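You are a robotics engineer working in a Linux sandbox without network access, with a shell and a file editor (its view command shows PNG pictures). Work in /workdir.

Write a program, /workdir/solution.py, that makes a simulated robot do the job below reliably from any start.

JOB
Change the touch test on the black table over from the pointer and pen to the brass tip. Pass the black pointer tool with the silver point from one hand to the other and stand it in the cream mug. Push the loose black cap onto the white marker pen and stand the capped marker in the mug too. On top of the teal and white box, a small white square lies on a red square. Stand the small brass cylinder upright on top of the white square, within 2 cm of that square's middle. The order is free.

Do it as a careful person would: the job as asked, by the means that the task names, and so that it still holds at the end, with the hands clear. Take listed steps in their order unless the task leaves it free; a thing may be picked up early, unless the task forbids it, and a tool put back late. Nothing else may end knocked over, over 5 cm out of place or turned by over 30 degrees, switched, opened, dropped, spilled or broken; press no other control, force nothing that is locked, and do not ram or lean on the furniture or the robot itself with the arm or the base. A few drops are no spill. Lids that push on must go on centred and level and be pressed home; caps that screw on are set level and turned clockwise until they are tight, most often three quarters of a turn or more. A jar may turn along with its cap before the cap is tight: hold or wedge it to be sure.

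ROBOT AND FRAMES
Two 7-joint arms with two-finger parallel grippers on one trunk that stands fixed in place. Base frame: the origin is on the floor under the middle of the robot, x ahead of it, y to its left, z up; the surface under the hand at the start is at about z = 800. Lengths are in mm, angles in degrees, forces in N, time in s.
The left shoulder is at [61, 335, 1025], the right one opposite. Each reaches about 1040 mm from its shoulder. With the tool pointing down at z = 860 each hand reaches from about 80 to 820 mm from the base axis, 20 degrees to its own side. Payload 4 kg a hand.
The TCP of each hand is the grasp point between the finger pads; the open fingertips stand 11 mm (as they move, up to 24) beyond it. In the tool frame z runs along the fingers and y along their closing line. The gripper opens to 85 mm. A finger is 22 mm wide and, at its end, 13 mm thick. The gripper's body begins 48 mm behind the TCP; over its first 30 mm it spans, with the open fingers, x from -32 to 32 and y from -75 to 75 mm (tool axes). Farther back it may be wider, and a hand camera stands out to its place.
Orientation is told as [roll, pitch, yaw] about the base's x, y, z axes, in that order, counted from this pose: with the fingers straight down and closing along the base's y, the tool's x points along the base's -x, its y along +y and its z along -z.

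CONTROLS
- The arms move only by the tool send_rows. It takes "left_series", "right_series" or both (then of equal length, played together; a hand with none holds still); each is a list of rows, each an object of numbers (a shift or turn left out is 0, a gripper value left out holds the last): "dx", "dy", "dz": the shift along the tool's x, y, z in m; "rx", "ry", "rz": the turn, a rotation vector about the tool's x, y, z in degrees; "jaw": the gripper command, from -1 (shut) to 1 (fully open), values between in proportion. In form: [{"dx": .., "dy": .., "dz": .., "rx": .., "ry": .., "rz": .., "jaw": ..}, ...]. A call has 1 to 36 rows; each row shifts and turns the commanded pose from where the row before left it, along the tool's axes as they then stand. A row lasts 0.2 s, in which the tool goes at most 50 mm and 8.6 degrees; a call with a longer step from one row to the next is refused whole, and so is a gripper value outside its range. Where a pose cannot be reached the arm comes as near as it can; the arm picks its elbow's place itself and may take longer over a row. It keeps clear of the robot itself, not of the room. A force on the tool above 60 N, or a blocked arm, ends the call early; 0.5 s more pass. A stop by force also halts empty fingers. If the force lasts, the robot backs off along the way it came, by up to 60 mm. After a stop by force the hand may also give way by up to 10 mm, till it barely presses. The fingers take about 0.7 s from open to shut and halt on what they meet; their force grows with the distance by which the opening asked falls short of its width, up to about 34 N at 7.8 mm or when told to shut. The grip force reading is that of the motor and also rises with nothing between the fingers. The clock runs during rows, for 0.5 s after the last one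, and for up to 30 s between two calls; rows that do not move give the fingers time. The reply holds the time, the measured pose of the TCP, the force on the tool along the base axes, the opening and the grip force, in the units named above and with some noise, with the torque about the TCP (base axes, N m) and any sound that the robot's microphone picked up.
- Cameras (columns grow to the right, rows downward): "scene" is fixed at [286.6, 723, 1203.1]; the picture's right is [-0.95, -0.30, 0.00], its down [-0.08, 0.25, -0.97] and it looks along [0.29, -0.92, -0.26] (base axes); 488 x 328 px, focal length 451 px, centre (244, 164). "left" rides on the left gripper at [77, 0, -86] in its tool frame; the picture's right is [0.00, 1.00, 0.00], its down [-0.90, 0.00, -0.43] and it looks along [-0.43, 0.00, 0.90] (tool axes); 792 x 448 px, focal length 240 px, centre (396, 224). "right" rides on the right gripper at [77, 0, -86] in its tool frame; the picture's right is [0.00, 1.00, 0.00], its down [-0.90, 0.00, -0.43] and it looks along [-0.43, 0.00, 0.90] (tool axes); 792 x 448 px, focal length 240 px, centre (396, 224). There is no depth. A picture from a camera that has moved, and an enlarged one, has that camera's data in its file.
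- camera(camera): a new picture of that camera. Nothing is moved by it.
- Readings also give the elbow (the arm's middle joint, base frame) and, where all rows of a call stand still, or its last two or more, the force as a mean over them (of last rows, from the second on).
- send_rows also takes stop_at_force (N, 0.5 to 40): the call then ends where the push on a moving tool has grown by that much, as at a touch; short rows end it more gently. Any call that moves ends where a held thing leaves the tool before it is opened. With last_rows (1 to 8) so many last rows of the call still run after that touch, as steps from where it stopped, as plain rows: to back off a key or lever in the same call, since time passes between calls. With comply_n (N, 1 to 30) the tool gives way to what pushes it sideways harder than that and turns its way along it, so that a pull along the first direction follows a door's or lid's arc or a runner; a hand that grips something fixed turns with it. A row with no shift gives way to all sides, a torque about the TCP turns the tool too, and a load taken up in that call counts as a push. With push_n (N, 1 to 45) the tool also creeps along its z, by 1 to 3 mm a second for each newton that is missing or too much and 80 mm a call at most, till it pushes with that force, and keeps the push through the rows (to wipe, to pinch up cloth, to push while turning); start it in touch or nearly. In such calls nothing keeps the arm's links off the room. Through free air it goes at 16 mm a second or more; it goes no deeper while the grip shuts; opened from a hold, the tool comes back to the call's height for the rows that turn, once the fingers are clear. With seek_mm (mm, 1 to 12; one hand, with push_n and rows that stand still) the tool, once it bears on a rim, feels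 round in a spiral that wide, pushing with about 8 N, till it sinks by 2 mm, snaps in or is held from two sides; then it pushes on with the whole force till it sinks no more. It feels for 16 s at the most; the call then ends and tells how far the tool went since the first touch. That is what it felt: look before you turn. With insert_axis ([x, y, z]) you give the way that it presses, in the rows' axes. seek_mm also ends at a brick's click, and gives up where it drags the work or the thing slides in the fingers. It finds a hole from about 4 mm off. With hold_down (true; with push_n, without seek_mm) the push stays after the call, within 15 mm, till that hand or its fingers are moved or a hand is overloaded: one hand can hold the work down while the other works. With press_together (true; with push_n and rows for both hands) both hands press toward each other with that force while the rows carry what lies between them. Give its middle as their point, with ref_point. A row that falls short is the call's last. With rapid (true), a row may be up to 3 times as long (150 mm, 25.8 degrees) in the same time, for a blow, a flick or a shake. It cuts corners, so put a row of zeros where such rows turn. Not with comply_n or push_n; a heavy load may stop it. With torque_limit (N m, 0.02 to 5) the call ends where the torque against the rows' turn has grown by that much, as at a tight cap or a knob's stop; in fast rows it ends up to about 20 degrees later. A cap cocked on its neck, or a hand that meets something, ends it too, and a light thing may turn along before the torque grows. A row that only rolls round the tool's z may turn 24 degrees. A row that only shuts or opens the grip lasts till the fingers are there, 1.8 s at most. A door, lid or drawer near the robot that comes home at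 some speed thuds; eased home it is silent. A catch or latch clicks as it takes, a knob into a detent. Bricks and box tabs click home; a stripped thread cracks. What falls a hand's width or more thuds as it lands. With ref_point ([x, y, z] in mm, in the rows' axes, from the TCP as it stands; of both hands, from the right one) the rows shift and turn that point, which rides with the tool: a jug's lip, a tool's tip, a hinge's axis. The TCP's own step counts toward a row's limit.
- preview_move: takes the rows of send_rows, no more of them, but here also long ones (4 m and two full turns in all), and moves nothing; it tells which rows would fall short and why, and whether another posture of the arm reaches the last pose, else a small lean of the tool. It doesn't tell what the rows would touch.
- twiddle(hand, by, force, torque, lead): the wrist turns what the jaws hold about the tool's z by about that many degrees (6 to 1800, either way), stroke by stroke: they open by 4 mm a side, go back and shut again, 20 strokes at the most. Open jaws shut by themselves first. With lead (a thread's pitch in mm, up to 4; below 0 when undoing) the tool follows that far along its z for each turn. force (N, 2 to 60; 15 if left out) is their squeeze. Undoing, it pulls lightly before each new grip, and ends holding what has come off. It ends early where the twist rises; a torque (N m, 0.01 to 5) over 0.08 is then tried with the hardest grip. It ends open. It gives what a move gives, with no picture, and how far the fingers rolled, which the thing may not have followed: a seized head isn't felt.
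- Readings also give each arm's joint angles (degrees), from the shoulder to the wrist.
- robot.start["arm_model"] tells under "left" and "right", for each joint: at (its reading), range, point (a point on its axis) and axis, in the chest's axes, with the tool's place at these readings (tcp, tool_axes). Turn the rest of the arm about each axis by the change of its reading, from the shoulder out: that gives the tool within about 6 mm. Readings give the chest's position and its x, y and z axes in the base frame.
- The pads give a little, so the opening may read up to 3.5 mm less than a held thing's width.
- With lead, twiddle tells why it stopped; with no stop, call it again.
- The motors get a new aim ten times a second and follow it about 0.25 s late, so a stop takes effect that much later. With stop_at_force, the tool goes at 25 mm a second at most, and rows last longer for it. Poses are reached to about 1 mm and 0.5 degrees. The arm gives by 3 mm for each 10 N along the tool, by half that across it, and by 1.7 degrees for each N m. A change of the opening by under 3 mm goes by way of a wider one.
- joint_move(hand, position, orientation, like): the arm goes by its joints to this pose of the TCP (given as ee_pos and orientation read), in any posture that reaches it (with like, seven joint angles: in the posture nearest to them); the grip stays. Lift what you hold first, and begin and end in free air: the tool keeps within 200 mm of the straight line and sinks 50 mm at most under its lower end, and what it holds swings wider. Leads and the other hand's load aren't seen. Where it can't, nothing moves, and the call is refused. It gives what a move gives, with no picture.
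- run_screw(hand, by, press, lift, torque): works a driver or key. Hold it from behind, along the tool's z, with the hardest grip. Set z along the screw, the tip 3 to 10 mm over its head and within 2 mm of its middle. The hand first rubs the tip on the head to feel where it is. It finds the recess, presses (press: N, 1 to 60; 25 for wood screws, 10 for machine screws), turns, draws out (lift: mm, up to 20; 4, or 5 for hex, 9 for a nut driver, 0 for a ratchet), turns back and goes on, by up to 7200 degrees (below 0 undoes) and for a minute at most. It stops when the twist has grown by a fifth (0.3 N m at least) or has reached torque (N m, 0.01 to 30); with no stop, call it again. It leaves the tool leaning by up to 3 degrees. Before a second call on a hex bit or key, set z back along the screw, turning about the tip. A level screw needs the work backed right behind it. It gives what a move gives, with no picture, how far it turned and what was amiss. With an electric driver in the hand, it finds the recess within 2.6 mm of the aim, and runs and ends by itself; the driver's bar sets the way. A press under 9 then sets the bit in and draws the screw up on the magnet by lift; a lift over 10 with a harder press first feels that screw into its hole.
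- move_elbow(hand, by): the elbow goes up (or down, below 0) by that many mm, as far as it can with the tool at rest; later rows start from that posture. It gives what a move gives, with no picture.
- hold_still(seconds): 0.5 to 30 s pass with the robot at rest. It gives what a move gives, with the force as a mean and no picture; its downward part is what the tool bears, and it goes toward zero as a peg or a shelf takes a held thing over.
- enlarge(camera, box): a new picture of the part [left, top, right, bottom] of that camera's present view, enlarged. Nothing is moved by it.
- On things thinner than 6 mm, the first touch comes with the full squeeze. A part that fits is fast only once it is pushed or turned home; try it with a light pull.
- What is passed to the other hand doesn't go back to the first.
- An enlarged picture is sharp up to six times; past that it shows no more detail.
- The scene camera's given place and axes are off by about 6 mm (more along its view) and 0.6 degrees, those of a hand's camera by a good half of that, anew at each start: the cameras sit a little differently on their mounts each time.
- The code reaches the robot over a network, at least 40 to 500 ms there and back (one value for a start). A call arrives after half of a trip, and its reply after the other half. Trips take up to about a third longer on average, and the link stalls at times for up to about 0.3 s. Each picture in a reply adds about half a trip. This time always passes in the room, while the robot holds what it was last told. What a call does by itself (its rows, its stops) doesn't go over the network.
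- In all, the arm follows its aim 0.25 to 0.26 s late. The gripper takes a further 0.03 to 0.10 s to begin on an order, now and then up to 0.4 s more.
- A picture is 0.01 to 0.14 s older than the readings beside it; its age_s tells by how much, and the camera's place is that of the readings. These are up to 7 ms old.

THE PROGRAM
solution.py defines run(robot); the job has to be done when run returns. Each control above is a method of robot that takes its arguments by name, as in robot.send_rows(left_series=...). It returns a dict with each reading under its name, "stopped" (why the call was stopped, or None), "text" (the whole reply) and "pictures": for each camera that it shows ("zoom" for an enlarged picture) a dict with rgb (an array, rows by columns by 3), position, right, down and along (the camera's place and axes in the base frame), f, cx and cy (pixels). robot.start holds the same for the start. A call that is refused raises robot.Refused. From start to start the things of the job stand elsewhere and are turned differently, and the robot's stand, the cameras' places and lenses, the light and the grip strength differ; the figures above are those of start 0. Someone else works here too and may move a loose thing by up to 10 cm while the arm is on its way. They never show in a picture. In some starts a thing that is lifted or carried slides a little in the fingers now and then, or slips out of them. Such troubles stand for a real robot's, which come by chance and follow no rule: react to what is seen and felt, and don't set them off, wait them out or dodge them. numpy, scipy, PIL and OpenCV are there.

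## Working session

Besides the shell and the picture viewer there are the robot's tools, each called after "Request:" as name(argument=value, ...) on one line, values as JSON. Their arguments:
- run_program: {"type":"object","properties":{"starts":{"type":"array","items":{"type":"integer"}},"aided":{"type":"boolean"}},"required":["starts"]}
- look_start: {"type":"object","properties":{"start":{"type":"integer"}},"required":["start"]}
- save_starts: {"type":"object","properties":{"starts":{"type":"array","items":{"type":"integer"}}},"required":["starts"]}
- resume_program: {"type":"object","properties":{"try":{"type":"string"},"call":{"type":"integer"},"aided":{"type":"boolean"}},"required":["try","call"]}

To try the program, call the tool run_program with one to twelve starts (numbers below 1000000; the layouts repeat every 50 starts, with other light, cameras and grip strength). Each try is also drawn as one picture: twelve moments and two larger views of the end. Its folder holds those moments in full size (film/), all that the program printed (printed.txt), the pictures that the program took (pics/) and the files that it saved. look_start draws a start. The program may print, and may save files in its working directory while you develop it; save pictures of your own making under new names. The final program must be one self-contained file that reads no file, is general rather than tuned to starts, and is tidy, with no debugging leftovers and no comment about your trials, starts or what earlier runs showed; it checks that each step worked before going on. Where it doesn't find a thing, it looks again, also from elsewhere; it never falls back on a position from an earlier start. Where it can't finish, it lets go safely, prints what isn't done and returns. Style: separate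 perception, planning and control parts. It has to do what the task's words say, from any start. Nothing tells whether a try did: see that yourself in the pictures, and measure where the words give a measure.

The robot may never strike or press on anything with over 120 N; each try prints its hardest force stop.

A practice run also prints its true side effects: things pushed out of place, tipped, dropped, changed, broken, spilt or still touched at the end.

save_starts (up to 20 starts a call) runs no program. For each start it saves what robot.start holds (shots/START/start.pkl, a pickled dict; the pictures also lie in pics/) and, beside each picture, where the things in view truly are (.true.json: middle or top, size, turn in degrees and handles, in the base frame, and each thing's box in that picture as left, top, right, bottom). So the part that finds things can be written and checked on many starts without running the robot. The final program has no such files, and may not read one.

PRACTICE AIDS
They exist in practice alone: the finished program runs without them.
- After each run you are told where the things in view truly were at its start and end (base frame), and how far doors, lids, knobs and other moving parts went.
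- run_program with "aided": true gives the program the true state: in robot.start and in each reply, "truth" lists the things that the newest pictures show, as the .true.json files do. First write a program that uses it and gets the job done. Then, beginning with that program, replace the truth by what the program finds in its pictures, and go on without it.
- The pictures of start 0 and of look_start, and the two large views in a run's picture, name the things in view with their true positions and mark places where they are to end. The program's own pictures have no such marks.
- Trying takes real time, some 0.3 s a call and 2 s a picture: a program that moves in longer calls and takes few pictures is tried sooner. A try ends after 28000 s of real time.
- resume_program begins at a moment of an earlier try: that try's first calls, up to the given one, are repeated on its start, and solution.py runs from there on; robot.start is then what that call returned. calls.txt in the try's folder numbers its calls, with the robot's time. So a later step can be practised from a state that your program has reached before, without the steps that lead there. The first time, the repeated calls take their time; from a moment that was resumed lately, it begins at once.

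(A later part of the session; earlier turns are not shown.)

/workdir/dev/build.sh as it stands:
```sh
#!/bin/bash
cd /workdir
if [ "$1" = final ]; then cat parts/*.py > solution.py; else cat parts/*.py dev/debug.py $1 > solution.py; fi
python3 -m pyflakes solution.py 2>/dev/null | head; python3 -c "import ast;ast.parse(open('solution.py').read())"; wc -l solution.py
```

View /workdir/runs/036_start100/film.png

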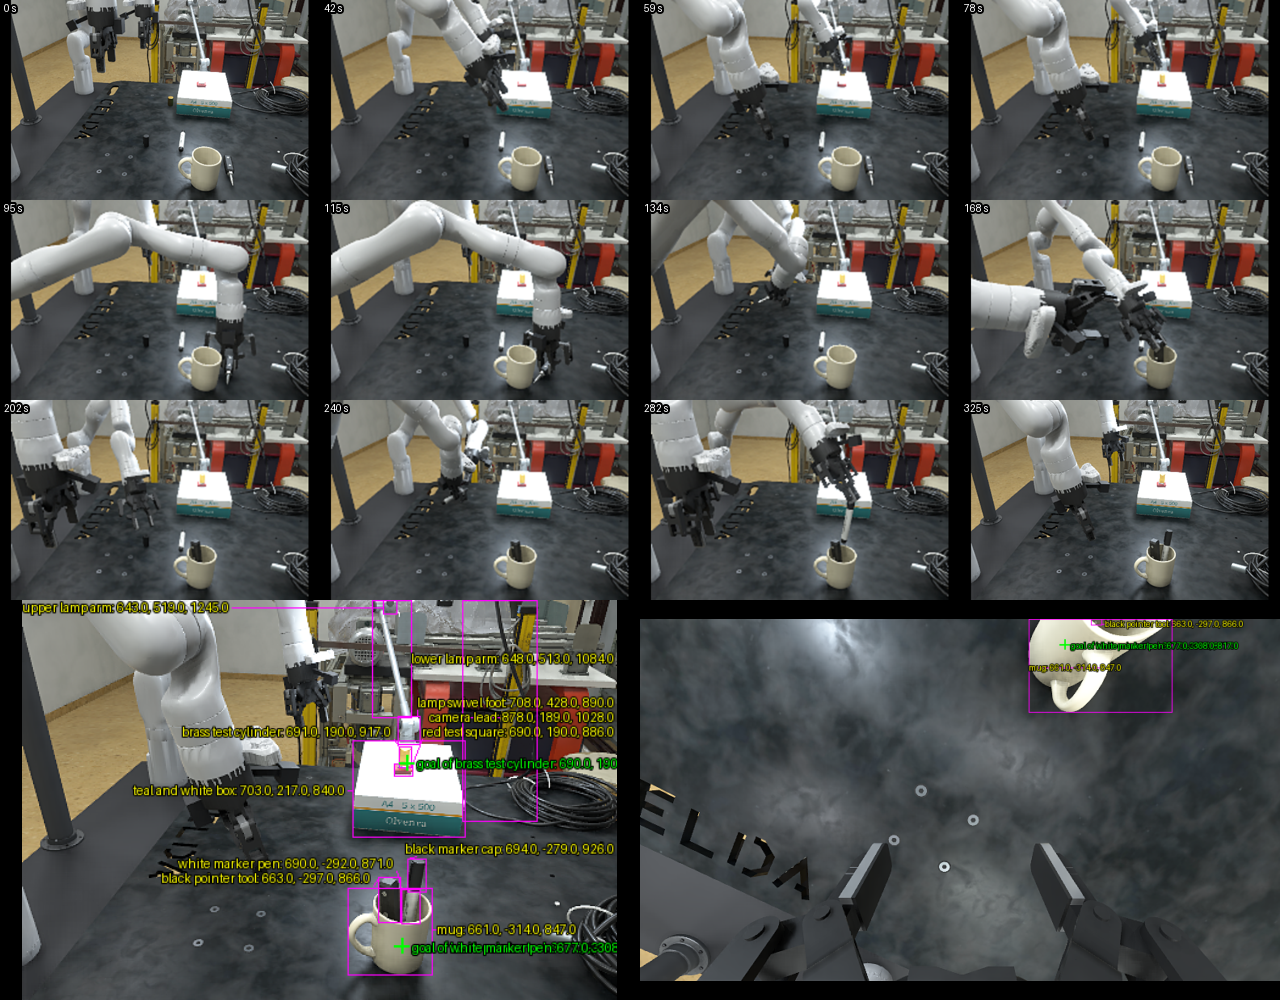

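```bash
cd /workdir; sed -n '/^\[47 /,/^\[70 /p' runs/036_start100/log.txt | cut -c1-190; sed -n '/^\[181 /,/^\[187 /p' runs/036_start100/log.txt | cut -c1-190
```

```text
[47 87s c38]   recognise pointer True 0.52 (array([ 770. , -274.8,  811. ]), -89, 0) None
[47 87s c38]   recognise mug False 0.0 (array([ 694.2, -323. ,  847.5]), 0, -1) None
[48 90s c38]     send 3  r[ 764. -257.  873.] tilt 13 az -63 tw 79 w 56.5 0.1 F [-0.3, 0.3, -0.6] q [9, 63, -10, 35, 22, 80, 62] de 18  
[49 91s c38]     send 2  r[ 765. -256.  876.] tilt 13 az -62 tw 79 w 56.5 0.0 F [0.6, 0.2, -0.5] q [9, 63, -10, 34, 22, 80, 63] de 22  
[50 94s c38]     send 11 5.0 r[ 768. -260.  830.] tilt 13 az -62 tw 79 w 56.0 0.0 F [0.2, -0.3, 1.4] q [8, 66, -10, 37, 22, 75, 62] de 21  
[51 95s c38]     send 2  r[ 768. -260.  830.] tilt 13 az -62 tw 79 w 24.9 27.6 F [-0.4, -0.1, 1.1] q [8, 66, -10, 37, 22, 75, 62] de 22  
[53 97s c38]     send 5  r[ 765. -255.  881.] tilt 13 az -62 tw 79 w 0.0 4.7 F [-0.5, -0.2, -0.8] q [9, 63, -10, 33, 22, 81, 63] de 22  
[55 99s c38]     send 2  r[ 766. -256.  881.] tilt 13 az -62 tw 79 w 10.0 0.1 F [0.1, -0.5, 0.3] q [9, 63, -10, 33, 22, 81, 63] de 22  
[55 99s c38] TROUBLE in pick the pointer slipped out of the fingers
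[55 99s c38] stow_pointer 
[55 99s c38] pick pointer
[55 99s c38] watch right
[57 102s c38]     send 9  r[ 717. -262.  940.] tilt 17 az -40 tw 30 w 85.5 0.0 F [-1.5, 0.2, 0.3] q [12, 45, 0, 61, 16, 64, 12] de 3  
[58 102s c39]   recognise pointer True 0.49 (array([ 754.8, -283.6,  811. ]), -113, 0) None
[58 102s c40]   plan 2.6 r[ 757. -272.  828.] tilt 8 az -35 tw 55 56.0 o[48.  -0.  17.2] ax-90.0
[60 106s c40]     send 6  r[ 754. -270.  899.] tilt 8 az -34 tw 55 w 56.0 0.0 F [0.0, 0.3, 0.1] q [4, 58, -10, 42, 14, 76, 43] de 22  
[62 106s c41]   recognise pointer True 0.55 (array([ 754.8, -283.1,  811. ]), -113, 0) None
[62 106s c41]   recognise mug False 0.0 (array([ 694.2, -323. ,  847.5]), 0, -1) None
[63 108s c41]     send 3  r[ 757. -270.  874.] tilt 8 az -34 tw 55 w 56.0 0.0 F [-0.1, -1.0, -0.8] q [4, 59, -9, 43, 14, 73, 43] de 22  
[64 109s c41]     send 2  r[ 754. -270.  873.] tilt 8 az -34 tw 55 w 56.0 0.1 F [0.5, 0.0, -0.2] q [4, 58, -10, 44, 14, 72, 43] de 22  
[65 112s c41]     send 12 5.0 r[ 755. -273.  828.] tilt 8 az -34 tw 55 w 56.0 0.1 F [0.0, 0.0, -1.0] q [4, 61, -9, 48, 14, 66, 42] de 24  
[66 113s c41]     send 2  r[ 757. -271.  828.] tilt 8 az -37 tw 55 w 56.0 0.1 F [-0.6, -1.1, 1.1] q [4, 61, -9, 46, 15, 67, 42] de 21  
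[67 115s c41]     send 2  r[ 758. -271.  830.] tilt 8 az -38 tw 55 w 24.0 27.9 F [0.6, -1.6, 2.5] q [4, 61, -9, 46, 15, 68, 42] de 22  
[69 117s c41]     send 5  r[ 755. -270.  877.] tilt 8 az -37 tw 55 w 24.0 28.1 F [-0.8, -0.8, -0.5] q [4, 58, -9, 43, 14, 73, 43] de 23  
[69 117s c41] take_over_pointer right
[72 125s c43]     send 28  r[421.   1. 908.] tilt 45 az 120 tw 45 w 24.0 28.0 F [-0.7, 0.6, 0.2] q [-4, 45, -34, 94, -26, 56, 39] de 113  
[74 128s c43]     send 13  l[441.  87. 950.] tilt 50 az -93 tw 20 w 46.3 0.2 F [0.6, -0.4, -0.4] q [-10, 29, -14, 113, -56, 56, 18] de 40  
[78 128s c44]   held pointer right 2 0.45 o[45.  -0.  17.2] ax-90.0 -> o[47.5 -0.  14.2] ax-88.2 | mid [406.7   3.3 894.8] tilt 101.6 None
[79 131s c44]     send 2  l[446.  87. 950.] tilt 49 az -94 tw 18 w 46.3 0.1 F [-0.1, 1.5, 0.0] q [-9, 30, -14, 112, -55, 56, 18] de 38  
[80 134s c44]     send 14 4.0 l[443.  41. 911.] tilt 49 az -94 tw 18 w 46.3 0.1 F [0.6, -0.3, -0.8] q [-4, 35, -17, 113, -61, 47, 22] de 52  
[81 136s c44]     send 2  l[443.  42. 912.] tilt 49 az -94 tw 18 w 22.2 28.2 F [0.3, 2.1, -0.2] q [-4, 35, -17, 113, -61, 47, 22] de 54  
[81 136s c44] hand_on right
[82 137s c44]     send 2  r[421.  -0. 909.] tilt 45 az 120 tw 45 w 41.8 0.1 F [-0.3, 0.6, -0.5] q [-4, 45, -34, 94, -26, 56, 39] de 108  
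[83 139s c44]     send 6  r[447. -41. 957.] tilt 45 az 120 tw 45 w 41.8 0.1 F [0.0, 0.7, 0.1] q [-8, 41, -33, 88, -25, 66, 38] de 99  
[83 139s c44] bring_over left mug
[83 139s c45]   plan 2.7 l[ 679. -299.  920.] tilt 58 az -42 tw -39 40.0 
[85 144s c45]     send 13  r[ 380. -464. 1044.] tilt 5 az -11 tw -0 w 41.8 0.1 F [0.2, 0.1, 0.0] q [-31, 3, -7, 104, -1, 68, 24] de 4  
[87 150s c46]     send 27  l[ 677. -298. 1042.] tilt 58 az -42 tw -39 w 22.2 27.5 F [0.3, 1.0, -0.5] q [54, 50, 17, 59, -24, 16, 8] de 37  
[87 150s c46] watch right
[89 155s c46]     send 17  r[ 542. -428. 1068.] tilt 67 az 40 tw -60 w 85.3 0.2 F [-0.8, -0.2, 0.6] q [-51, 23, -5, 113, -75, 70, 32] de 15  
[93 155s c47]   held pointer left 2 0.43 o[8.7 1.5 4.2] ax-50.2 -> o[7.6 0.3 6.6] ax-49.6 | mid [ 688.6 -312.7  987.2] tilt 171.0 None
[95 155s c48]   recognise mug True 0.65 (array([ 678.2, -314. ,  847.5]), 0, -1) None
[95 155s c48]   plan 1.3 l[ 661. -290.  922.] tilt 57 az -42 tw -39 40.0 
[97 160s c49]     send 3  l[ 659. -290. 1045.] tilt 57 az -42 tw -39 w 22.2 27.8 F [-0.1, -0.1, 0.3] q [56, 47, 18, 63, -23, 15, 8] de 40  
[97 160s c49] lower 
[98 160s c49]     send 2  l[ 661. -290. 1044.] tilt 57 az -42 tw -39 w 22.2 27.8 F [-0.4, 0.0, -0.5] q [56, 47, 18, 63, -23, 15, 8] de 41  
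[99 168s c49]     send 36 3.0 l[ 662. -291.  920.] tilt 57 az -42 tw -39 w 22.2 27.7 F [-0.1, 0.3, 0.7] q [52, 55, 8, 69, -22, -2, 11] de 19 stopped in row 33 (left hand): the force on the t
[100 168s c49]   recognise mug True 0.61 (array([ 678.2, -314.2,  847.5]), 0, -1) None
[100 168s c49] let_go 
[101 169s c49]     send 2  l[ 662. -291.  920.] tilt 57 az -42 tw -39 w 39.7 0.1 F [0.7, -0.1, -0.1] q [52, 55, 8, 69, -22, -2, 11] de 19  
[102 171s c49]     send 4  l[ 640. -271.  970.] tilt 57 az -42 tw -39 w 39.7 0.0 F [0.8, -0.6, -0.1] q [53, 48, 10, 75, -22, 0, 11] de 23  
[102 171s c49] check_mug pointer
[104 175s c49]     send 15  l[462. 300. 949.] tilt 15 az -31 tw -30 w 39.7 0.0 F [-0.4, 0.3, -0.7] q [0, 11, 3, 116, -13, 41, 41] de 3  
[104 175s c49] watch right
[106 177s c50]     send 8  r[ 596. -354. 1004.] tilt 42 az 40 tw -30 w 85.3 0.1 F [0.7, -0.2, -0.1] q [-28, 21, -6, 104, -53, 45, 28] de 15  
[108 177s c50] watch right
[110 182s c50]     send 14  r[ 601. -303. 1017.] tilt 30 az -21 tw 30 w 85.3 0.1 F [0.5, -0.4, -0.9] q [18, 17, 9, 100, 20, 39, 7] de 13  
[112 182s c50]   recognise mug True 0.52 (array([ 678.5, -314. ,  847.5]), 0, -1) None
[112 182s c58]   in mug pointer 0.22 [ 654.8 -306.1  864.1] tilt 168.3 None
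[112 182s c58] stow_marker 
[112 182s c59] pick cap
[114 193s c59]     send 8  r[ 380. -463. 1045.] tilt 5 az -11 tw -0 w 85.3 0.0 F [0.4, 0.2, 0.6] q [-6, 2, 19, 105, -2, 68, 25] de 3  
[114 193s c59]   plan 0.9 l[ 496. -173.  840.] tilt 45 az -60 tw -60 44.0 o[ 7.1 -0.   4.9] ax-45.0
[116 197s c60]     send 12  l[ 480. -148.  906.] tilt 45 az -60 tw -60 w 44.2 0.0 F [-0.5, 0.4, -0.4] q [23, 38, -28, 108, -26, -6, 47] de 86  
[118 197s c63]   recognise cap True 0.58 (array([ 501.7, -180.9,  821. ]), 0, -1) None
[119 202s c63]     send 3  l[ 486. -158.  882.] tilt 45 az -60 tw -60 w 44.2 0.1 F [-0.4, 0.0, 0.2] q [23, 42, -30, 107, -29, -10, 52] de 100  
[120 203s c63]     send 2  l[ 489. -160.  882.] tilt 45 az -60 tw -60 w 44.2 0.1 F [-0.3, 0.3, 0.0] q [23, 42, -30, 106, -29, -9, 52] de 102  
[121 206s c63]     send 11 5.0 l[ 498. -175.  840.] tilt 45 az -60 tw -60 w 44.2 0.1 F [-0.1, 0.3, 0.1] q [24, 49, -30, 104, -27, -13, 52] de 111  
[122 206s c63]     send 2  l[ 498. -174.  840.] tilt 45 az -60 tw -60 w 44.2 0.1 F [0.8, -1.2, -0.8] q [24, 49, -31, 104, -26, -14, 52] de 116  
[123 208s c63]     send 2  l[ 498. -174.  840.] tilt 45 az -60 tw -60 w 19.6 27.9 F [0.0, 0.6, 0.7] q [24, 49, -31, 104, -26, -14, 52] de 116  
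[124 210s c63]     send 5  l[ 490. -161.  888.] tilt 45 az -60 tw -60 w 19.6 27.5 F [-0.2, 0.0, -0.4] q [24, 41, -29, 106, -29, -8, 51] de 95  
[124 210s c63] pick marker
[126 214s c64]     send 18  l[410. 170. 886.] tilt 5 az 0 tw -30 w 19.6 27.9 F [1.0, -0.1, 0.8] q [46, 20, 25, 117, -10, 40, 15] de 46  
[126 214s c64]   plan 0.9 r[ 622. -142.  826.] tilt 0 az 61 tw 90 44.0 o[-58.   -0.   17.5] ax90.0
[128 218s c64]     send 13  r[ 625. -140.  894.] tilt 0 az -109 tw 90 w 44.4 0.0 F [0.6, 0.7, 0.4] q [16, 46, -6, 65, 5, 69, 68] de 20  
[130 218s c65]   recognise marker True 0.49 (array([ 622.2, -135.8,  808.5]), 88, 0) None
[130 218s c65]   recognise mug False 0.0 (array([ 678.5, -314. ,  847.5]), 0, -1) None
[131 221s c65]     send 3  r[ 624. -141.  869.] tilt 0 az -118 tw 88 w 44.4 0.0 F [-0.4, 0.7, 0.5] q [16, 48, -6, 67, 5, 66, 66] de 21  
[132 222s c65]     send 2  r[ 621. -143.  871.] tilt 0 az -92 tw 88 w 44.4 0.0 F [0.6, -0.5, -0.3] q [15, 47, -6, 68, 5, 65, 66] de 18  
[133 225s c65]     send 12 5.0 r[ 621. -142.  828.] tilt 0 az -92 tw 88 w 44.4 0.2 F [0.3, 1.3, 0.2] q [15, 50, -6, 70, 6, 60, 66] de 20  
[134 226s c65]     send 2  r[ 623. -142.  825.] tilt 0 az -118 tw 88 w 44.4 0.1 F [0.0, -0.5, -0.2] q [15, 50, -6, 70, 6, 60, 66] de 19  
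[135 227s c65]     send 2  r[ 623. -142.  826.] tilt 0 az 107 tw 88 w 16.8 28.2 F [-0.9, 0.7, 1.7] q [15, 50, -6, 70, 5, 60, 66] de 21  
[137 229s c65]     send 5  r[ 623. -142.  876.] tilt 0 az 107 tw 88 w 16.8 27.9 F [0.3, -0.4, -0.1] q [15, 47, -7, 67, 5, 66, 67] de 22  
[137 229s c66] put_cap_on right
[140 234s c67]     send 14  r[420.  -1. 910.] tilt 30 az 100 tw 45 w 16.8 27.4 F [0.6, -0.6, 0.2] q [12, 30, -17, 105, -31, 42, 41] de 48  
[142 238s c67]     send 13  l[477. 112. 948.] tilt 60 az -91 tw 4 w 19.6 27.7 F [-0.8, -0.8, 1.1] q [-1, 37, 9, 110, -69, 74, 51] de 22  
[142 238s c67] press_cap right
[142 238s c67] aim_cap right
[143 240s c67]     send 9 4.0 l[454.  92. 939.] tilt 60 az -91 tw 4 w 19.6 27.5 F [-0.4, -1.1, 0.2] q [1, 36, 7, 115, -72, 71, 54] de 18  
[147 240s c67]   held cap left 2 0.49 o[ 7.1 -0.   4.9] ax-45.0 -> o[ 7.1 -0.   3.9] ax-45.0 | mid [446.4  75.  930.5] tilt 106.9 None
[149 240s c68]   held marker right 2 0.42 o[-58.   -0.   17.5] ax90.0 -> o[-58.5  -0.6  16.9] ax89.4 | mid [423.1  11.4 896.3] tilt 74.1 None
[150 244s c68]     send 8  l[501.  86. 932.] tilt 61 az -92 tw 4 w 19.6 27.6 F [-0.8, 0.0, -0.8] q [2, 41, 8, 106, -72, 74, 50] de 22  
[151 245s c68]     send 2  l[500.  88. 930.] tilt 61 az -92 tw 4 w 19.6 28.0 F [-0.3, -0.4, -0.4] q [2, 41, 8, 105, -71, 74, 49] de 22  
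[152 247s c68]     send 4  l[500.  88. 930.] tilt 61 az -92 tw 4 w 19.6 27.6 F [-0.2, 0.6, -0.3] q [2, 41, 8, 105, -71, 74, 49] de 22  
[153 249s c68]     send 10 6.0 l[474.  66. 920.] tilt 61 az -92 tw 4 w 19.6 27.4 F [1.4, -2.2, 1.0] q [4, 40, 7, 111, -74, 70, 53] de 18  
[154 251s c68]     send 4  l[474.  64. 920.] tilt 61 az -92 tw 4 w 19.6 27.3 F [2.0, 0.7, 0.8] q [4, 40, 6, 111, -75, 70, 53] de 18  
[155 252s c68]     send 4  l[473.  63. 919.] tilt 61 az -92 tw 4 w 19.6 28.0 F [3.0, 3.1, 0.2] q [4, 40, 6, 111, -75, 70, 53] de 15  
[156 254s c68]     send 4  l[472.  62. 919.] tilt 61 az -92 tw 4 w 19.6 27.8 F [4.7, 3.8, 1.0] q [4, 40, 6, 112, -75, 70, 53] de 13  
[157 255s c68]     send 4  l[472.  61. 918.] tilt 61 az -92 tw 4 w 19.6 27.6 F [5.7, 6.3, 2.0] q [4, 40, 6, 112, -76, 69, 54] de 17  
[158 256s c68]     send 4  l[469.  61. 917.] tilt 61 az -91 tw 5 w 19.6 28.5 F [7.2, 6.7, 2.7] q [4, 40, 6, 113, -76, 69, 54] de 17  ['heard: snap']
[159 258s c68]     send 4  l[471.  62. 918.] tilt 61 az -92 tw 5 w 19.6 27.9 F [4.2, 2.2, 2.0] q [4, 40, 6, 112, -76, 69, 54] de 18  
[160 259s c68]     send 4  l[473.  62. 918.] tilt 61 az -92 tw 4 w 19.6 27.5 F [1.4, 0.9, 2.3] q [4, 40, 6, 112, -75, 70, 54] de 18  
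[161 261s c68]     send 4  l[473.  63. 919.] tilt 61 az -92 tw 4 w 19.6 28.0 F [1.0, 1.1, 2.4] q [4, 40, 6, 111, -75, 70, 53] de 18  
[162 262s c68]     send 4  l[474.  64. 920.] tilt 61 az -92 tw 4 w 19.6 27.5 F [-0.8, -0.9, 0.0] q [4, 40, 6, 111, -75, 70, 53] de 18  
[163 264s c68]     send 4  l[475.  64. 921.] tilt 61 az -92 tw 4 w 19.6 27.6 F [-1.0, -2.1, -0.4] q [4, 40, 6, 111, -74, 70, 53] de 18  
[164 265s c68]     send 4  l[476.  65. 920.] tilt 61 az -92 tw 4 w 19.4 27.8 F [-3.0, -3.0, -0.8] q [4, 40, 6, 110, -74, 70, 53] de 16  
[165 266s c68]     send 4  l[474.  64. 920.] tilt 61 az -92 tw 4 w 19.4 27.9 F [-2.3, -1.4, -1.2] q [4, 40, 6, 111, -74, 70, 53] de 15  
[165 266s c68] hand_on right
[166 268s c68]     send 2  r[420.  -1. 909.] tilt 30 az 100 tw 45 w 36.5 0.1 F [0.7, 0.2, 0.0] q [12, 30, -17, 105, -32, 42, 42] de 51  
[167 270s c68]     send 6  r[427. -37. 970.] tilt 30 az 100 tw 45 w 36.5 0.1 F [-0.6, -0.8, -0.3] q [8, 23, -16, 102, -30, 53, 40] de 34  
[167 270s c68] bring_over left mug
[167 270s c69]   plan 2.8 l[ 687. -285.  946.] tilt 46 az -38 tw -27 34.0 
[169 274s c69]     send 11  r[ 382. -466. 1044.] tilt 5 az -9 tw -0 w 36.5 0.1 F [0.3, -0.5, 0.0] q [-15, 3, 10, 104, -2, 68, 25] de 4  
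[171 282s c70]     send 35  l[ 686. -284. 1067.] tilt 45 az -38 tw -27 w 19.4 27.9 F [0.2, 0.0, 0.3] q [54, 56, 29, 33, -24, 50, -12] de 40  
[171 282s c70] watch right
[173 287s c70]     send 17  r[ 542. -415. 1078.] tilt 67 az 40 tw -60 w 85.3 0.0 F [-0.3, 0.0, 0.1] q [-35, 21, 14, 114, -78, 77, 32] de 23  
[177 287s c71]   held capped marker left 2 0.47 o[-93.3  -0.  104.3] ax135.0 -> o[-95.9   0.7 104.1] ax134.0 | mid [ 685.9 -296.9  990.1] tilt 8.8 None
[179 287s c72]   recognise mug True 0.5 (array([ 678. , -314.2,  847.5]), 0, -1) None
[179 287s c72]   plan 1.7 l[ 685. -285.  948.] tilt 46 az -37 tw -27 34.0 
[181 292s c72]     send 8  l[ 684. -285. 1069.] tilt 46 az -38 tw -27 w 19.4 27.5 F [-0.1, 0.5, 0.8] q [54, 55, 29, 34, -22, 48, -12] de 42  
[181 292s c72] lower 
[182 293s c72]     send 2  l[ 687. -285. 1069.] tilt 46 az -37 tw -27 w 19.4 27.4 F [-0.7, 0.1, 0.0] q [54, 55, 29, 34, -22, 48, -12] de 42  
[183 294s c72]     send 2  l[ 685. -285. 1070.] tilt 47 az -37 tw -26 w 19.4 28.0 F [0.4, -0.2, -0.8] q [55, 55, 29, 35, -22, 47, -13] de 41  
[184 301s c72]     send 36 3.0 l[ 685. -287.  947.] tilt 47 az -37 tw -26 w 19.4 27.8 F [-0.4, 0.1, 0.3] q [57, 59, 26, 50, -25, 29, -8] de 56 stopped in row 33 (left hand): the force on the
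[185 301s c73]   recognise mug True 0.37 (array([ 676.2, -308.8,  847.5]), 0, -1) None
[185 301s c73] let_go 
[186 302s c73]     send 2  l[ 685. -287.  947.] tilt 47 az -37 tw -26 w 34.1 0.1 F [-0.1, 1.2, -0.2] q [57, 59, 26, 50, -25, 29, -8] de 56  
[187 304s c73]     send 4  l[ 666. -272. 1002.] tilt 47 az -37 tw -26 w 34.1 0.0 F [-0.6, -0.5, -0.7] q [58, 52, 27, 54, -23, 32, -8] de 58  
[187 304s c73] check_mug capped marker
[189 308s c73]     send 15  l[465. 300. 950.] tilt 15 az -30 tw -30 w 34.1 0.0 F [-0.1, 0.5, -0.8] q [16, 12, 22, 116, -19, 43, 48] de 26  
[189 308s c73] watch right
[191 311s c73]     send 8  r[ 591. -351. 1002.] tilt 43 az 40 tw -30 w 85.3 0.1 F [0.5, 0.4, -0.6] q [-14, 21, 12, 106, -60, 50, 34] de 23  
[193 311s c73] watch right
[195 314s c74]     send 11  r[ 623. -285. 1030.] tilt 17 az -41 tw -0 w 85.3 0.1 F [0.3, 0.5, 0.4] q [26, 29, 24, 76, 1, 66, -6] de 46  
[197 314s c74]   recognise mug True 0.44 (array([ 676.8, -308. ,  847.5]), 0, -1) None
[197 314s c76]   in mug capped marker 0.27 [ 690.  -292.4  870.9] tilt 14.8 None
[197 314s c76] set_brass 
[197 314s c76] check_square 
[199 320s c76]     send 8  r[ 466. -300.  951.] tilt 15 az 30 tw 30 w 85.3 0.1 F [-0.4, 0.0, 0.0] q [7, 11, 10, 115, -16, 42, 44] de 10  
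[199 320s c76] watch left
[201 322s c77]     send 5  l[ 614.  224. 1016.] tilt 30 az -20 tw -30 w 85.3 0.0 F [-0.4, 0.3, -0.2] q [23, 18, 21, 99, -24, 37, 41] de 36  
[203 322s c77]   recognise brass cylinder True 0.63 (array([691.5, 190. , 917. ]), 0, -1) None
[203 322s c78]   recognise white square True 0.58 (array([690.5, 189.5, 897. ]), 0, 1) None
[205 325s c78]     send 5  l[466. 299. 949.] tilt 15 az -30 tw -30 w 85.3 0.0 F [-0.7, -0.1, 0.0] q [16, 12, 22, 116, -19, 42, 47] de 25  
[205 325s c78] END ['brass cylinder', 'capped marker', 'pointer']
[181 292s c72]     send 8  l[ 684. -285. 1069.] tilt 46 az -38 tw -27 w 19.4 27.5 F [-0.1, 0.5, 0.8] q [54, 55, 29, 34, -22, 48, -12] de 42  
[181 292s c72] lower 
[182 293s c72]     send 2  l[ 687. -285. 1069.] tilt 46 az -37 tw -27 w 19.4 27.4 F [-0.7, 0.1, 0.0] q [54, 55, 29, 34, -22, 48, -12] de 42  
[183 294s c72]     send 2  l[ 685. -285. 1070.] tilt 47 az -37 tw -26 w 19.4 28.0 F [0.4, -0.2, -0.8] q [55, 55, 29, 35, -22, 47, -13] de 41  
[184 301s c72]     send 36 3.0 l[ 685. -287.  947.] tilt 47 az -37 tw -26 w 19.4 27.8 F [-0.4, 0.1, 0.3] q [57, 59, 26, 50, -25, 29, -8] de 56 stopped in row 33 (left hand): the force on the
[185 301s c73]   recognise mug True 0.37 (array([ 676.2, -308.8,  847.5]), 0, -1) None
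[185 301s c73] let_go 
[186 302s c73]     send 2  l[ 685. -287.  947.] tilt 47 az -37 tw -26 w 34.1 0.1 F [-0.1, 1.2, -0.2] q [57, 59, 26, 50, -25, 29, -8] de 56  
[187 304s c73]     send 4  l[ 666. -272. 1002.] tilt 47 az -37 tw -26 w 34.1 0.0 F [-0.6, -0.5, -0.7] q [58, 52, 27, 54, -23, 32, -8] de 58  
```

```bash
cd /workdir; cp -r parts dev/parts_037; dev/build.sh final; awk '{ if (length($0)>125) print FILENAME": "FNR": "length($0) }' solution.py; grep -n "open(\|pickle\|truth\|TODO\|start0\|debug" solution.py; grep -c "" solution.py
```

```text
2359 solution.py
solution.py: 503: 126
solution.py: 521: 128
solution.py: 1178: 127
solution.py: 1337: 129
solution.py: 1540: 127
solution.py: 1684: 127
2359
```

Request:
run_program(starts=[102,151,117,118,119,120])

```text
start 102: the program ran to its end; ended at 322 s after 207 calls; force stops 0; side effects: none; picture: runs/037_start102/film.png
truly, at the start (base frame, mm): black pointer tool middle [850.0, -12.0, 811.0], turned 68.0 degrees; mug middle [722.0, -83.0, 847.0], turned -174.0 degrees; white marker pen middle [572.0, -136.0, 808.0], turned -2.0 degrees; brass test cylinder middle [497.0, 126.0, 820.0], turned 133.0 degrees; white square middle [640.0, 190.0, 894.0], turned 0.0 degrees; red test square middle [640.0, 190.0, 886.0], turned 0.0 degrees; teal and white box middle [653.0, 217.0, 840.0], turned -1.0 degrees; black marker cap middle [449.0, -180.0, 821.0], turned 0.0 degrees; lamp head middle [648.0, 285.0, 1375.0], turned to 0.0 degrees (shut -25.0, open 25.0); camera lead middle [828.0, 189.0, 1028.0]; lower lamp arm middle [598.0, 513.0, 1084.0], turned to 0.0 degrees (shut -20.0, open 20.0); lamp swivel foot middle [658.0, 428.0, 890.0], turned to 0.0 degrees (shut -60.0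, open 60.0)
truly, at the end (base frame, mm): black pointer tool middle [725.0, -86.0, 865.0], turned 20.0 degrees; mug middle [722.0, -83.0, 847.0], turned -174.0 degrees; white marker pen middle [748.0, -70.0, 871.0], turned 65.0 degrees; brass test cylinder middle [640.0, 192.0, 917.0], turned 133.0 degrees; white square middle [640.0, 190.0, 894.0], turned 0.0 degrees; red test square middle [640.0, 190.0, 886.0], turned 0.0 degrees; teal and white box middle [653.0, 217.0, 840.0], turned -1.0 degrees; lamp swivel foot middle [658.0, 428.0, 890.0], turned to 0.0 degrees (shut -60.0, open 60.0); lower lamp arm middle [598.0, 513.0, 1084.0], turned to 0.0 degrees (shut -20.0, open 20.0); black marker cap middle [747.0, -70.0, 928.0], turned 47.0 degrees; camera lead middle [828.0, 189.0, 1028.0]; upper lamp arm middle [593.0, 519.0, 1245.0], turned to 0.0 degrees (shut -25.0, open 25.0)
truly, parts that move: lamp head turns from -25 (shut) to 25 (open) degrees: 0 at the start, 0 to 0 on the way, 0 at the end; lower lamp arm turns from -20 (shut) to 20 (open) degrees: 0 at the start, 0 to 0 on the way, 0 at the end; lamp swivel foot turns from -60 (shut) to 60 (open) degrees: 0 at the start, 0 to 0 on the way, 0 at the end; upper lamp arm turns from -25 (shut) to 25 (open) degrees: 0 at the start, 0 to 0 on the way, 0 at the end
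Trouble: the fingers did not close properly on the pointer
Done.

start 151: the program ran to its end; ended at 339 s after 183 calls; force stops 0; side effects: none; picture: runs/037_start151/film.png
truly, at the start (base frame, mm): black pointer tool middle [943.0, 80.0, 811.0], turned 108.0 degrees; mug middle [581.0, -302.0, 847.0], turned -143.0 degrees; white marker pen middle [622.0, -86.0, 808.0], turned -2.0 degrees; brass test cylinder middle [780.0, -66.0, 820.0], turned -16.0 degrees; white square middle [690.0, 240.0, 894.0], turned 0.0 degrees; black marker cap middle [499.0, -130.0, 821.0], turned 0.0 degrees
truly, at the end (base frame, mm): black pointer tool middle [611.0, -291.0, 865.0], turned 177.0 degrees; mug middle [581.0, -302.0, 847.0], turned -143.0 degrees; white marker pen middle [589.0, -278.0, 871.0], turned 37.0 degrees; brass test cylinder middle [690.0, 241.0, 917.0], turned -16.0 degrees; white square middle [690.0, 240.0, 894.0], turned 0.0 degrees; black marker cap middle [588.0, -279.0, 928.0], turned 19.0 degrees; red test square middle [690.0, 240.0, 886.0], turned 0.0 degrees; teal and white box middle [703.0, 267.0, 840.0], turned -1.0 degrees; lamp swivel foot middle [708.0, 478.0, 890.0], turned to 0.0 degrees (shut -60.0, open 60.0); lower lamp arm middle [648.0, 563.0, 1084.0], turned to 0.0 degrees (shut -20.0, open 20.0); camera lead middle [878.0, 239.0, 1028.0]; upper lamp arm middle [643.0, 569.0, 1245.0], turned to 0.0 degrees (shut -25.0, open 25.0)
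truly, parts that move: lamp swivel foot turns from -60 (shut) to 60 (open) degrees: 0 at the start, 0 to 0 on the way, 0 at the end; lower lamp arm turns from -20 (shut) to 20 (open) degrees: 0 at the start, 0 to 0 on the way, 0 at the end; lamp head turns from -25 (shut) to 25 (open) degrees: 0 at the start, 0 to 0 on the way, 0 at the end; upper lamp arm turns from -25 (shut) to 25 (open) degrees: 0 at the start, 0 to 0 on the way, 0 at the end
Done.

start 117: the program ran to its end; ended at 518 s after 334 calls; force stops 0; side effects: none; picture: runs/037_start117/film.png
truly, at the start (base frame, mm): black pointer tool middle [775.0, 33.0, 811.0], turned 175.0 degrees; mug middle [705.0, -129.0, 847.0], turned -92.0 degrees; white marker pen middle [572.0, -86.0, 808.0], turned -2.0 degrees; brass test cylinder middle [614.0, -91.0, 820.0], turned -25.0 degrees; white square middle [640.0, 240.0, 894.0], turned 0.0 degrees; red test square middle [640.0, 240.0, 886.0], turned 0.0 degrees; black marker cap middle [449.0, -130.0, 821.0], turned 0.0 degrees; teal and white box middle [653.0, 267.0, 840.0], turned -1.0 degrees; lamp head middle [648.0, 335.0, 1375.0], turned to 0.0 degrees (shut -25.0, open 25.0); camera lead middle [828.0, 239.0, 1028.0]; lower lamp arm middle [598.0, 563.0, 1084.0], turned to 0.0 degrees (shut -20.0, open 20.0); lamp swivel foot middle [658.0, 478.0, 890.0], turned to 0.0 degrees (shut -60.0, open 60.0)
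truly, at the end (base frame, mm): black pointer tool middle [695.0, -100.0, 865.0], turned -50.0 degrees; mug middle [705.0, -129.0, 847.0], turned -92.0 degrees; white marker pen middle [705.0, -127.0, 871.0], turned -46.0 degrees; brass test cylinder middle [641.0, 238.0, 917.0], turned -54.0 degrees; white square middle [640.0, 240.0, 894.0], turned 0.0 degrees; red test square middle [640.0, 240.0, 886.0], turned 0.0 degrees; teal and white box middle [653.0, 267.0, 840.0], turned -1.0 degrees; lamp swivel foot middle [658.0, 478.0, 890.0], turned to 0.0 degrees (shut -60.0, open 60.0); black marker cap middle [704.0, -127.0, 928.0], turned 7.0 degrees; lower lamp arm middle [598.0, 563.0, 1084.0], turned to 0.0 degrees (shut -20.0, open 20.0); camera lead middle [828.0, 239.0, 1028.0]
truly, parts that move: lamp head turns from -25 (shut) to 25 (open) degrees: 0 at the start, 0 to 0 on the way, 0 at the end; lower lamp arm turns from -20 (shut) to 20 (open) degrees: 0 at the start, 0 to 0 on the way, 0 at the end; lamp swivel foot turns from -60 (shut) to 60 (open) degrees: 0 at the start, 0 to 0 on the way, 0 at the end; upper lamp arm turns from -25 (shut) to 25 (open) degrees: 0 at the start, 0 to 0 on the way, 0 at the end
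Trouble: the left hand did not get through: stopped in row 17 (left hand): the held thing left the tool; the commanded pose is now the measured one
Trouble: the left hand did not get through: stopped in row 15 (left hand): the held thing left the tool; the commanded pose is now the measured one
Trouble: marker or cap has slid too far in the fingers
Trouble: marker or cap has slid too far in the fingers
Trouble: marker or cap has slid too far in the fingers
Done.

start 118: the program ran to its end; ended at 406 s after 219 calls; force stops 0; side effects: none; picture: runs/037_start118/film.png
truly, at the start (base frame, mm): black pointer tool middle [753.0, -99.0, 811.0], turned -129.0 degrees; mug middle [641.0, -76.0, 847.0], turned 95.0 degrees; white marker pen middle [572.0, -86.0, 808.0], turned -2.0 degrees; brass test cylinder middle [466.0, 132.0, 820.0], turned 68.0 degrees; white square middle [640.0, 240.0, 894.0], turned 0.0 degrees; red test square middle [640.0, 240.0, 886.0], turned 0.0 degrees; black marker cap middle [449.0, -130.0, 821.0], turned 0.0 degrees; teal and white box middle [653.0, 267.0, 840.0], turned -1.0 degrees; lamp head middle [648.0, 335.0, 1375.0], turned to 0.0 degrees (shut -25.0, open 25.0); camera lead middle [828.0, 239.0, 1028.0]; lower lamp arm middle [598.0, 563.0, 1084.0], turned to 0.0 degrees (shut -20.0, open 20.0)
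truly, at the end (base frame, mm): black pointer tool middle [665.0, -28.0, 866.0], turned 121.0 degrees; mug middle [657.0, 5.0, 847.0], turned 93.0 degrees; white marker pen middle [652.0, 3.0, 871.0], turned 34.0 degrees; brass test cylinder middle [642.0, 238.0, 917.0], turned 58.0 degrees; white square middle [640.0, 239.0, 894.0], turned 0.0 degrees; red test square middle [640.0, 240.0, 886.0], turned 0.0 degrees; teal and white box middle [653.0, 267.0, 840.0], turned -1.0 degrees; lamp swivel foot middle [658.0, 478.0, 890.0], turned to 0.0 degrees (shut -60.0, open 60.0); lower lamp arm middle [598.0, 563.0, 1084.0], turned to 0.0 degrees (shut -20.0, open 20.0); black marker cap middle [651.0, 3.0, 928.0], turned -2.0 degrees; camera lead middle [828.0, 239.0, 1028.0]
truly, parts that move: lamp head turns from -25 (shut) to 25 (open) degrees: 0 at the start, 0 to 0 on the way, 0 at the end; lower lamp arm turns from -20 (shut) to 20 (open) degrees: 0 at the start, 0 to 0 on the way, 0 at the end; lamp swivel foot turns from -60 (shut) to 60 (open) degrees: 0 at the start, 0 to 0 on the way, 0 at the end; upper lamp arm turns from -25 (shut) to 25 (open) degrees: 0 at the start, 0 to 0 on the way, 0 at the end
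Done.

start 119: the program ran to its end; ended at 386 s after 208 calls; force stops 0; side effects: none; picture: runs/037_start119/film.png
truly, at the start (base frame, mm): black pointer tool middle [697.0, -6.0, 811.0], turned -175.0 degrees; mug middle [732.0, -305.0, 847.0], turned -28.0 degrees; white marker pen middle [572.0, -136.0, 808.0], turned -2.0 degrees; brass test cylinder middle [369.0, 44.0, 820.0], turned 5.0 degrees; white square middle [640.0, 190.0, 894.0], turned 0.0 degrees; red test square middle [640.0, 190.0, 886.0], turned 0.0 degrees; black marker cap middle [449.0, -180.0, 821.0], turned 0.0 degrees; teal and white box middle [653.0, 217.0, 840.0], turned -1.0 degrees; lamp head middle [648.0, 285.0, 1375.0], turned to 0.0 degrees (shut -25.0, open 25.0); lower lamp arm middle [598.0, 513.0, 1084.0], turned to 0.0 degrees (shut -20.0, open 20.0); camera lead middle [828.0, 189.0, 1028.0]; upper lamp arm middle [593.0, 519.0, 1245.0], turned to 0.0 degrees (shut -25.0, open 25.0); lamp swivel foot middle [658.0, 428.0, 890.0], turned to 0.0 degrees (shut -60.0, open 60.0)
truly, at the end (base frame, mm): black pointer tool middle [704.0, -289.0, 864.0], turned -39.0 degrees; mug middle [732.0, -305.0, 847.0], turned -28.0 degrees; white marker pen middle [731.0, -297.0, 871.0], turned 95.0 degrees; brass test cylinder middle [637.0, 192.0, 917.0], turned -35.0 degrees; white square middle [640.0, 190.0, 894.0], turned 0.0 degrees; red test square middle [640.0, 190.0, 886.0], turned 0.0 degrees; teal and white box middle [653.0, 217.0, 840.0], turned -1.0 degrees; lamp swivel foot middle [658.0, 428.0, 890.0], turned to 0.0 degrees (shut -60.0, open 60.0); black marker cap middle [731.0, -298.0, 928.0], turned 77.0 degrees; lower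 lamp arm middle [598.0, 513.0, 1084.0], turned to 0.0 degrees (shut -20.0, open 20.0); camera lead middle [828.0, 189.0, 1028.0]; upper lamp arm middle [593.0, 519.0, 1245.0], turned to 0.0 degrees (shut -25.0, open 25.0)
truly, parts that move: lamp head turns from -25 (shut) to 25 (open) degrees: 0 at the start, 0 to 0 on the way, 0 at the end; lower lamp arm turns from -20 (shut) to 20 (open) degrees: 0 at the start, 0 to 0 on the way, 0 at the end; upper lamp arm turns from -25 (shut) to 25 (open) degrees: 0 at the start, 0 to 0 on the way, 0 at the end; lamp swivel foot turns from -60 (shut) to 60 (open) degrees: 0 at the start, 0 to 0 on the way, 0 at the end
Done.

start 120: the program ran to its end; ended at 309 s after 181 calls; force stops 0; side effects: none; picture: runs/037_start120/film.png
truly, at the start (base frame, mm): black pointer tool middle [851.0, -56.0, 811.0], turned 151.0 degrees; mug middle [731.0, -237.0, 847.0], turned -45.0 degrees; white marker pen middle [572.0, -136.0, 808.0], turned -2.0 degrees; brass test cylinder middle [674.0, -15.0, 820.0], turned 180.0 degrees; white square middle [640.0, 190.0, 894.0], turned 0.0 degrees; black marker cap middle [449.0, -180.0, 821.0], turned 0.0 degrees; lamp head middle [648.0, 285.0, 1375.0], turned to 0.0 degrees (shut -25.0, open 25.0); red test square middle [640.0, 190.0, 886.0], turned 0.0 degrees; teal and white box middle [653.0, 217.0, 840.0], turned -1.0 degrees
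truly, at the end (base frame, mm): black pointer tool middle [734.0, -225.0, 865.0], turned -176.0 degrees; mug middle [731.0, -237.0, 847.0], turned -45.0 degrees; white marker pen middle [706.0, -214.0, 871.0], turned 35.0 degrees; brass test cylinder middle [641.0, 191.0, 917.0], turned 180.0 degrees; white square middle [640.0, 190.0, 894.0], turned 0.0 degrees; red test square middle [640.0, 190.0, 886.0], turned 0.0 degrees; teal and white box middle [653.0, 217.0, 840.0], turned -1.0 degrees; lamp swivel foot middle [658.0, 428.0, 890.0], turned to 0.0 degrees (shut -60.0, open 60.0); black marker cap middle [704.0, -215.0, 928.0], turned 17.0 degrees; lower lamp arm middle [598.0, 513.0, 1084.0], turned to 0.0 degrees (shut -20.0, open 20.0); camera lead middle [828.0, 189.0, 1028.0]
truly, parts that move: lamp head turns from -25 (shut) to 25 (open) degrees: 0 at the start, 0 to 0 on the way, 0 at the end; lamp swivel foot turns from -60 (shut) to 60 (open) degrees: 0 at the start, 0 to 0 on the way, 0 at the end; lower lamp arm turns from -20 (shut) to 20 (open) degrees: 0 at the start, 0 to 0 on the way, 0 at the end; upper lamp arm turns from -25 (shut) to 25 (open) degrees: 0 at the start, 0 to 0 on the way, 0 at the end
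Done.
```

```bash
cd /workdir; cut -c1-150 runs/037_start117/calls.txt | sed -n '110,300p' | awk 'NR%1==0' | grep -v "preview" | cut -c1-110 | head -150; ls runs/037_start117/pics | wc -l
```

```text
110 196.5 s send_rows
113 204.5 s send_rows
115 209.4 s send_rows
116 209.5 s camera
117 209.6 s camera
118 209.7 s enlarge
119 209.8 s enlarge
120 212.0 s send_rows
121 213.0 s send_rows
122 216.3 s send_rows
123 217.7 s send_rows
124 218.9 s send_rows
125 220.8 s send_rows
127 225.6 s send_rows
129 231.9 s send_rows
131 237.2 s send_rows
132 237.3 s camera
133 237.4 s camera
134 237.6 s enlarge
135 237.7 s enlarge
136 238.8 s enlarge
137 238.9 s enlarge
139 241.5 s send_rows
140 242.5 s send_rows
141 249.7 s send_rows
142 249.8 s camera
143 251.2 s send_rows
144 252.6 s send_rows
146 255.8 s send_rows
148 258.9 s send_rows
149 258.9 s camera
150 259.1 s enlarge
152 263.0 s send_rows
153 263.1 s camera
154 263.2 s enlarge
156 273.4 s send_rows
158 277.0 s send_rows
159 277.0 s camera
160 277.1 s enlarge
161 281.6 s send_rows
162 282.6 s send_rows
163 283.6 s send_rows
164 286.6 s send_rows
165 287.5 s send_rows
166 288.9 s send_rows
167 290.6 s send_rows
169 295.0 s send_rows
171 299.0 s send_rows
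172 299.1 s camera
173 299.2 s enlarge
174 301.4 s send_rows
175 302.3 s send_rows
176 305.4 s send_rows
177 306.8 s send_rows
178 306.9 s camera
179 308.6 s send_rows
182 312.8 s send_rows
184 316.2 s send_rows
185 318.6 s send_rows
186 318.6 s camera
187 318.7 s camera
188 318.9 s enlarge
189 319.0 s enlarge
190 319.8 s enlarge
191 319.9 s enlarge
192 322.8 s send_rows
193 325.1 s send_rows
194 325.2 s camera
195 325.3 s camera
196 325.5 s enlarge
197 325.6 s enlarge
198 326.4 s enlarge
199 326.6 s enlarge
200 329.5 s send_rows
203 331.7 s send_rows
205 334.4 s send_rows
206 336.8 s send_rows
207 336.9 s camera
208 336.9 s camera
209 337.1 s enlarge
210 337.2 s enlarge
211 338.0 s enlarge
212 338.1 s enlarge
213 340.9 s send_rows
216 342.9 s send_rows
218 345.4 s send_rows
219 347.7 s send_rows
220 347.8 s camera
221 347.9 s camera
222 348.0 s enlarge
223 348.2 s enlarge
224 349.1 s enlarge
225 349.3 s enlarge
226 351.6 s send_rows
228 357.9 s send_rows
230 362.1 s send_rows
231 365.5 s send_rows
232 366.7 s send_rows
233 368.1 s send_rows
234 368.1 s camera
236 375.5 s send_rows
237 378.6 s send_rows
238 380.0 s send_rows
239 381.5 s send_rows
240 381.7 s camera
241 382.6 s enlarge
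243 387.0 s send_rows
245 389.7 s send_rows
247 391.9 s send_rows
249 394.4 s send_rows
250 394.5 s camera
251 394.6 s enlarge
253 398.6 s send_rows
254 398.7 s camera
255 398.8 s enlarge
257 406.5 s send_rows
258 406.6 s camera
259 406.7 s enlarge
260 411.0 s send_rows
261 414.0 s send_rows
262 414.9 s send_rows
263 415.9 s send_rows
264 417.3 s send_rows
265 418.9 s send_rows
267 425.8 s send_rows
269 427.5 s send_rows
270 427.5 s camera
271 427.6 s enlarge
272 429.6 s send_rows
273 432.5 s send_rows
274 433.9 s send_rows
275 434.0 s camera
276 435.8 s send_rows
279 439.8 s send_rows
281 443.1 s send_rows
282 445.5 s send_rows
283 445.6 s camera
284 445.7 s camera
285 445.8 s enlarge
286 445.9 s enlarge
287 446.6 s enlarge
288 446.7 s enlarge
289 450.1 s send_rows
290 451.5 s send_rows
291 454.1 s send_rows
292 455.5 s send_rows
293 456.9 s send_rows
294 458.2 s send_rows
295 459.6 s send_rows
296 461.0 s send_rows
220
```

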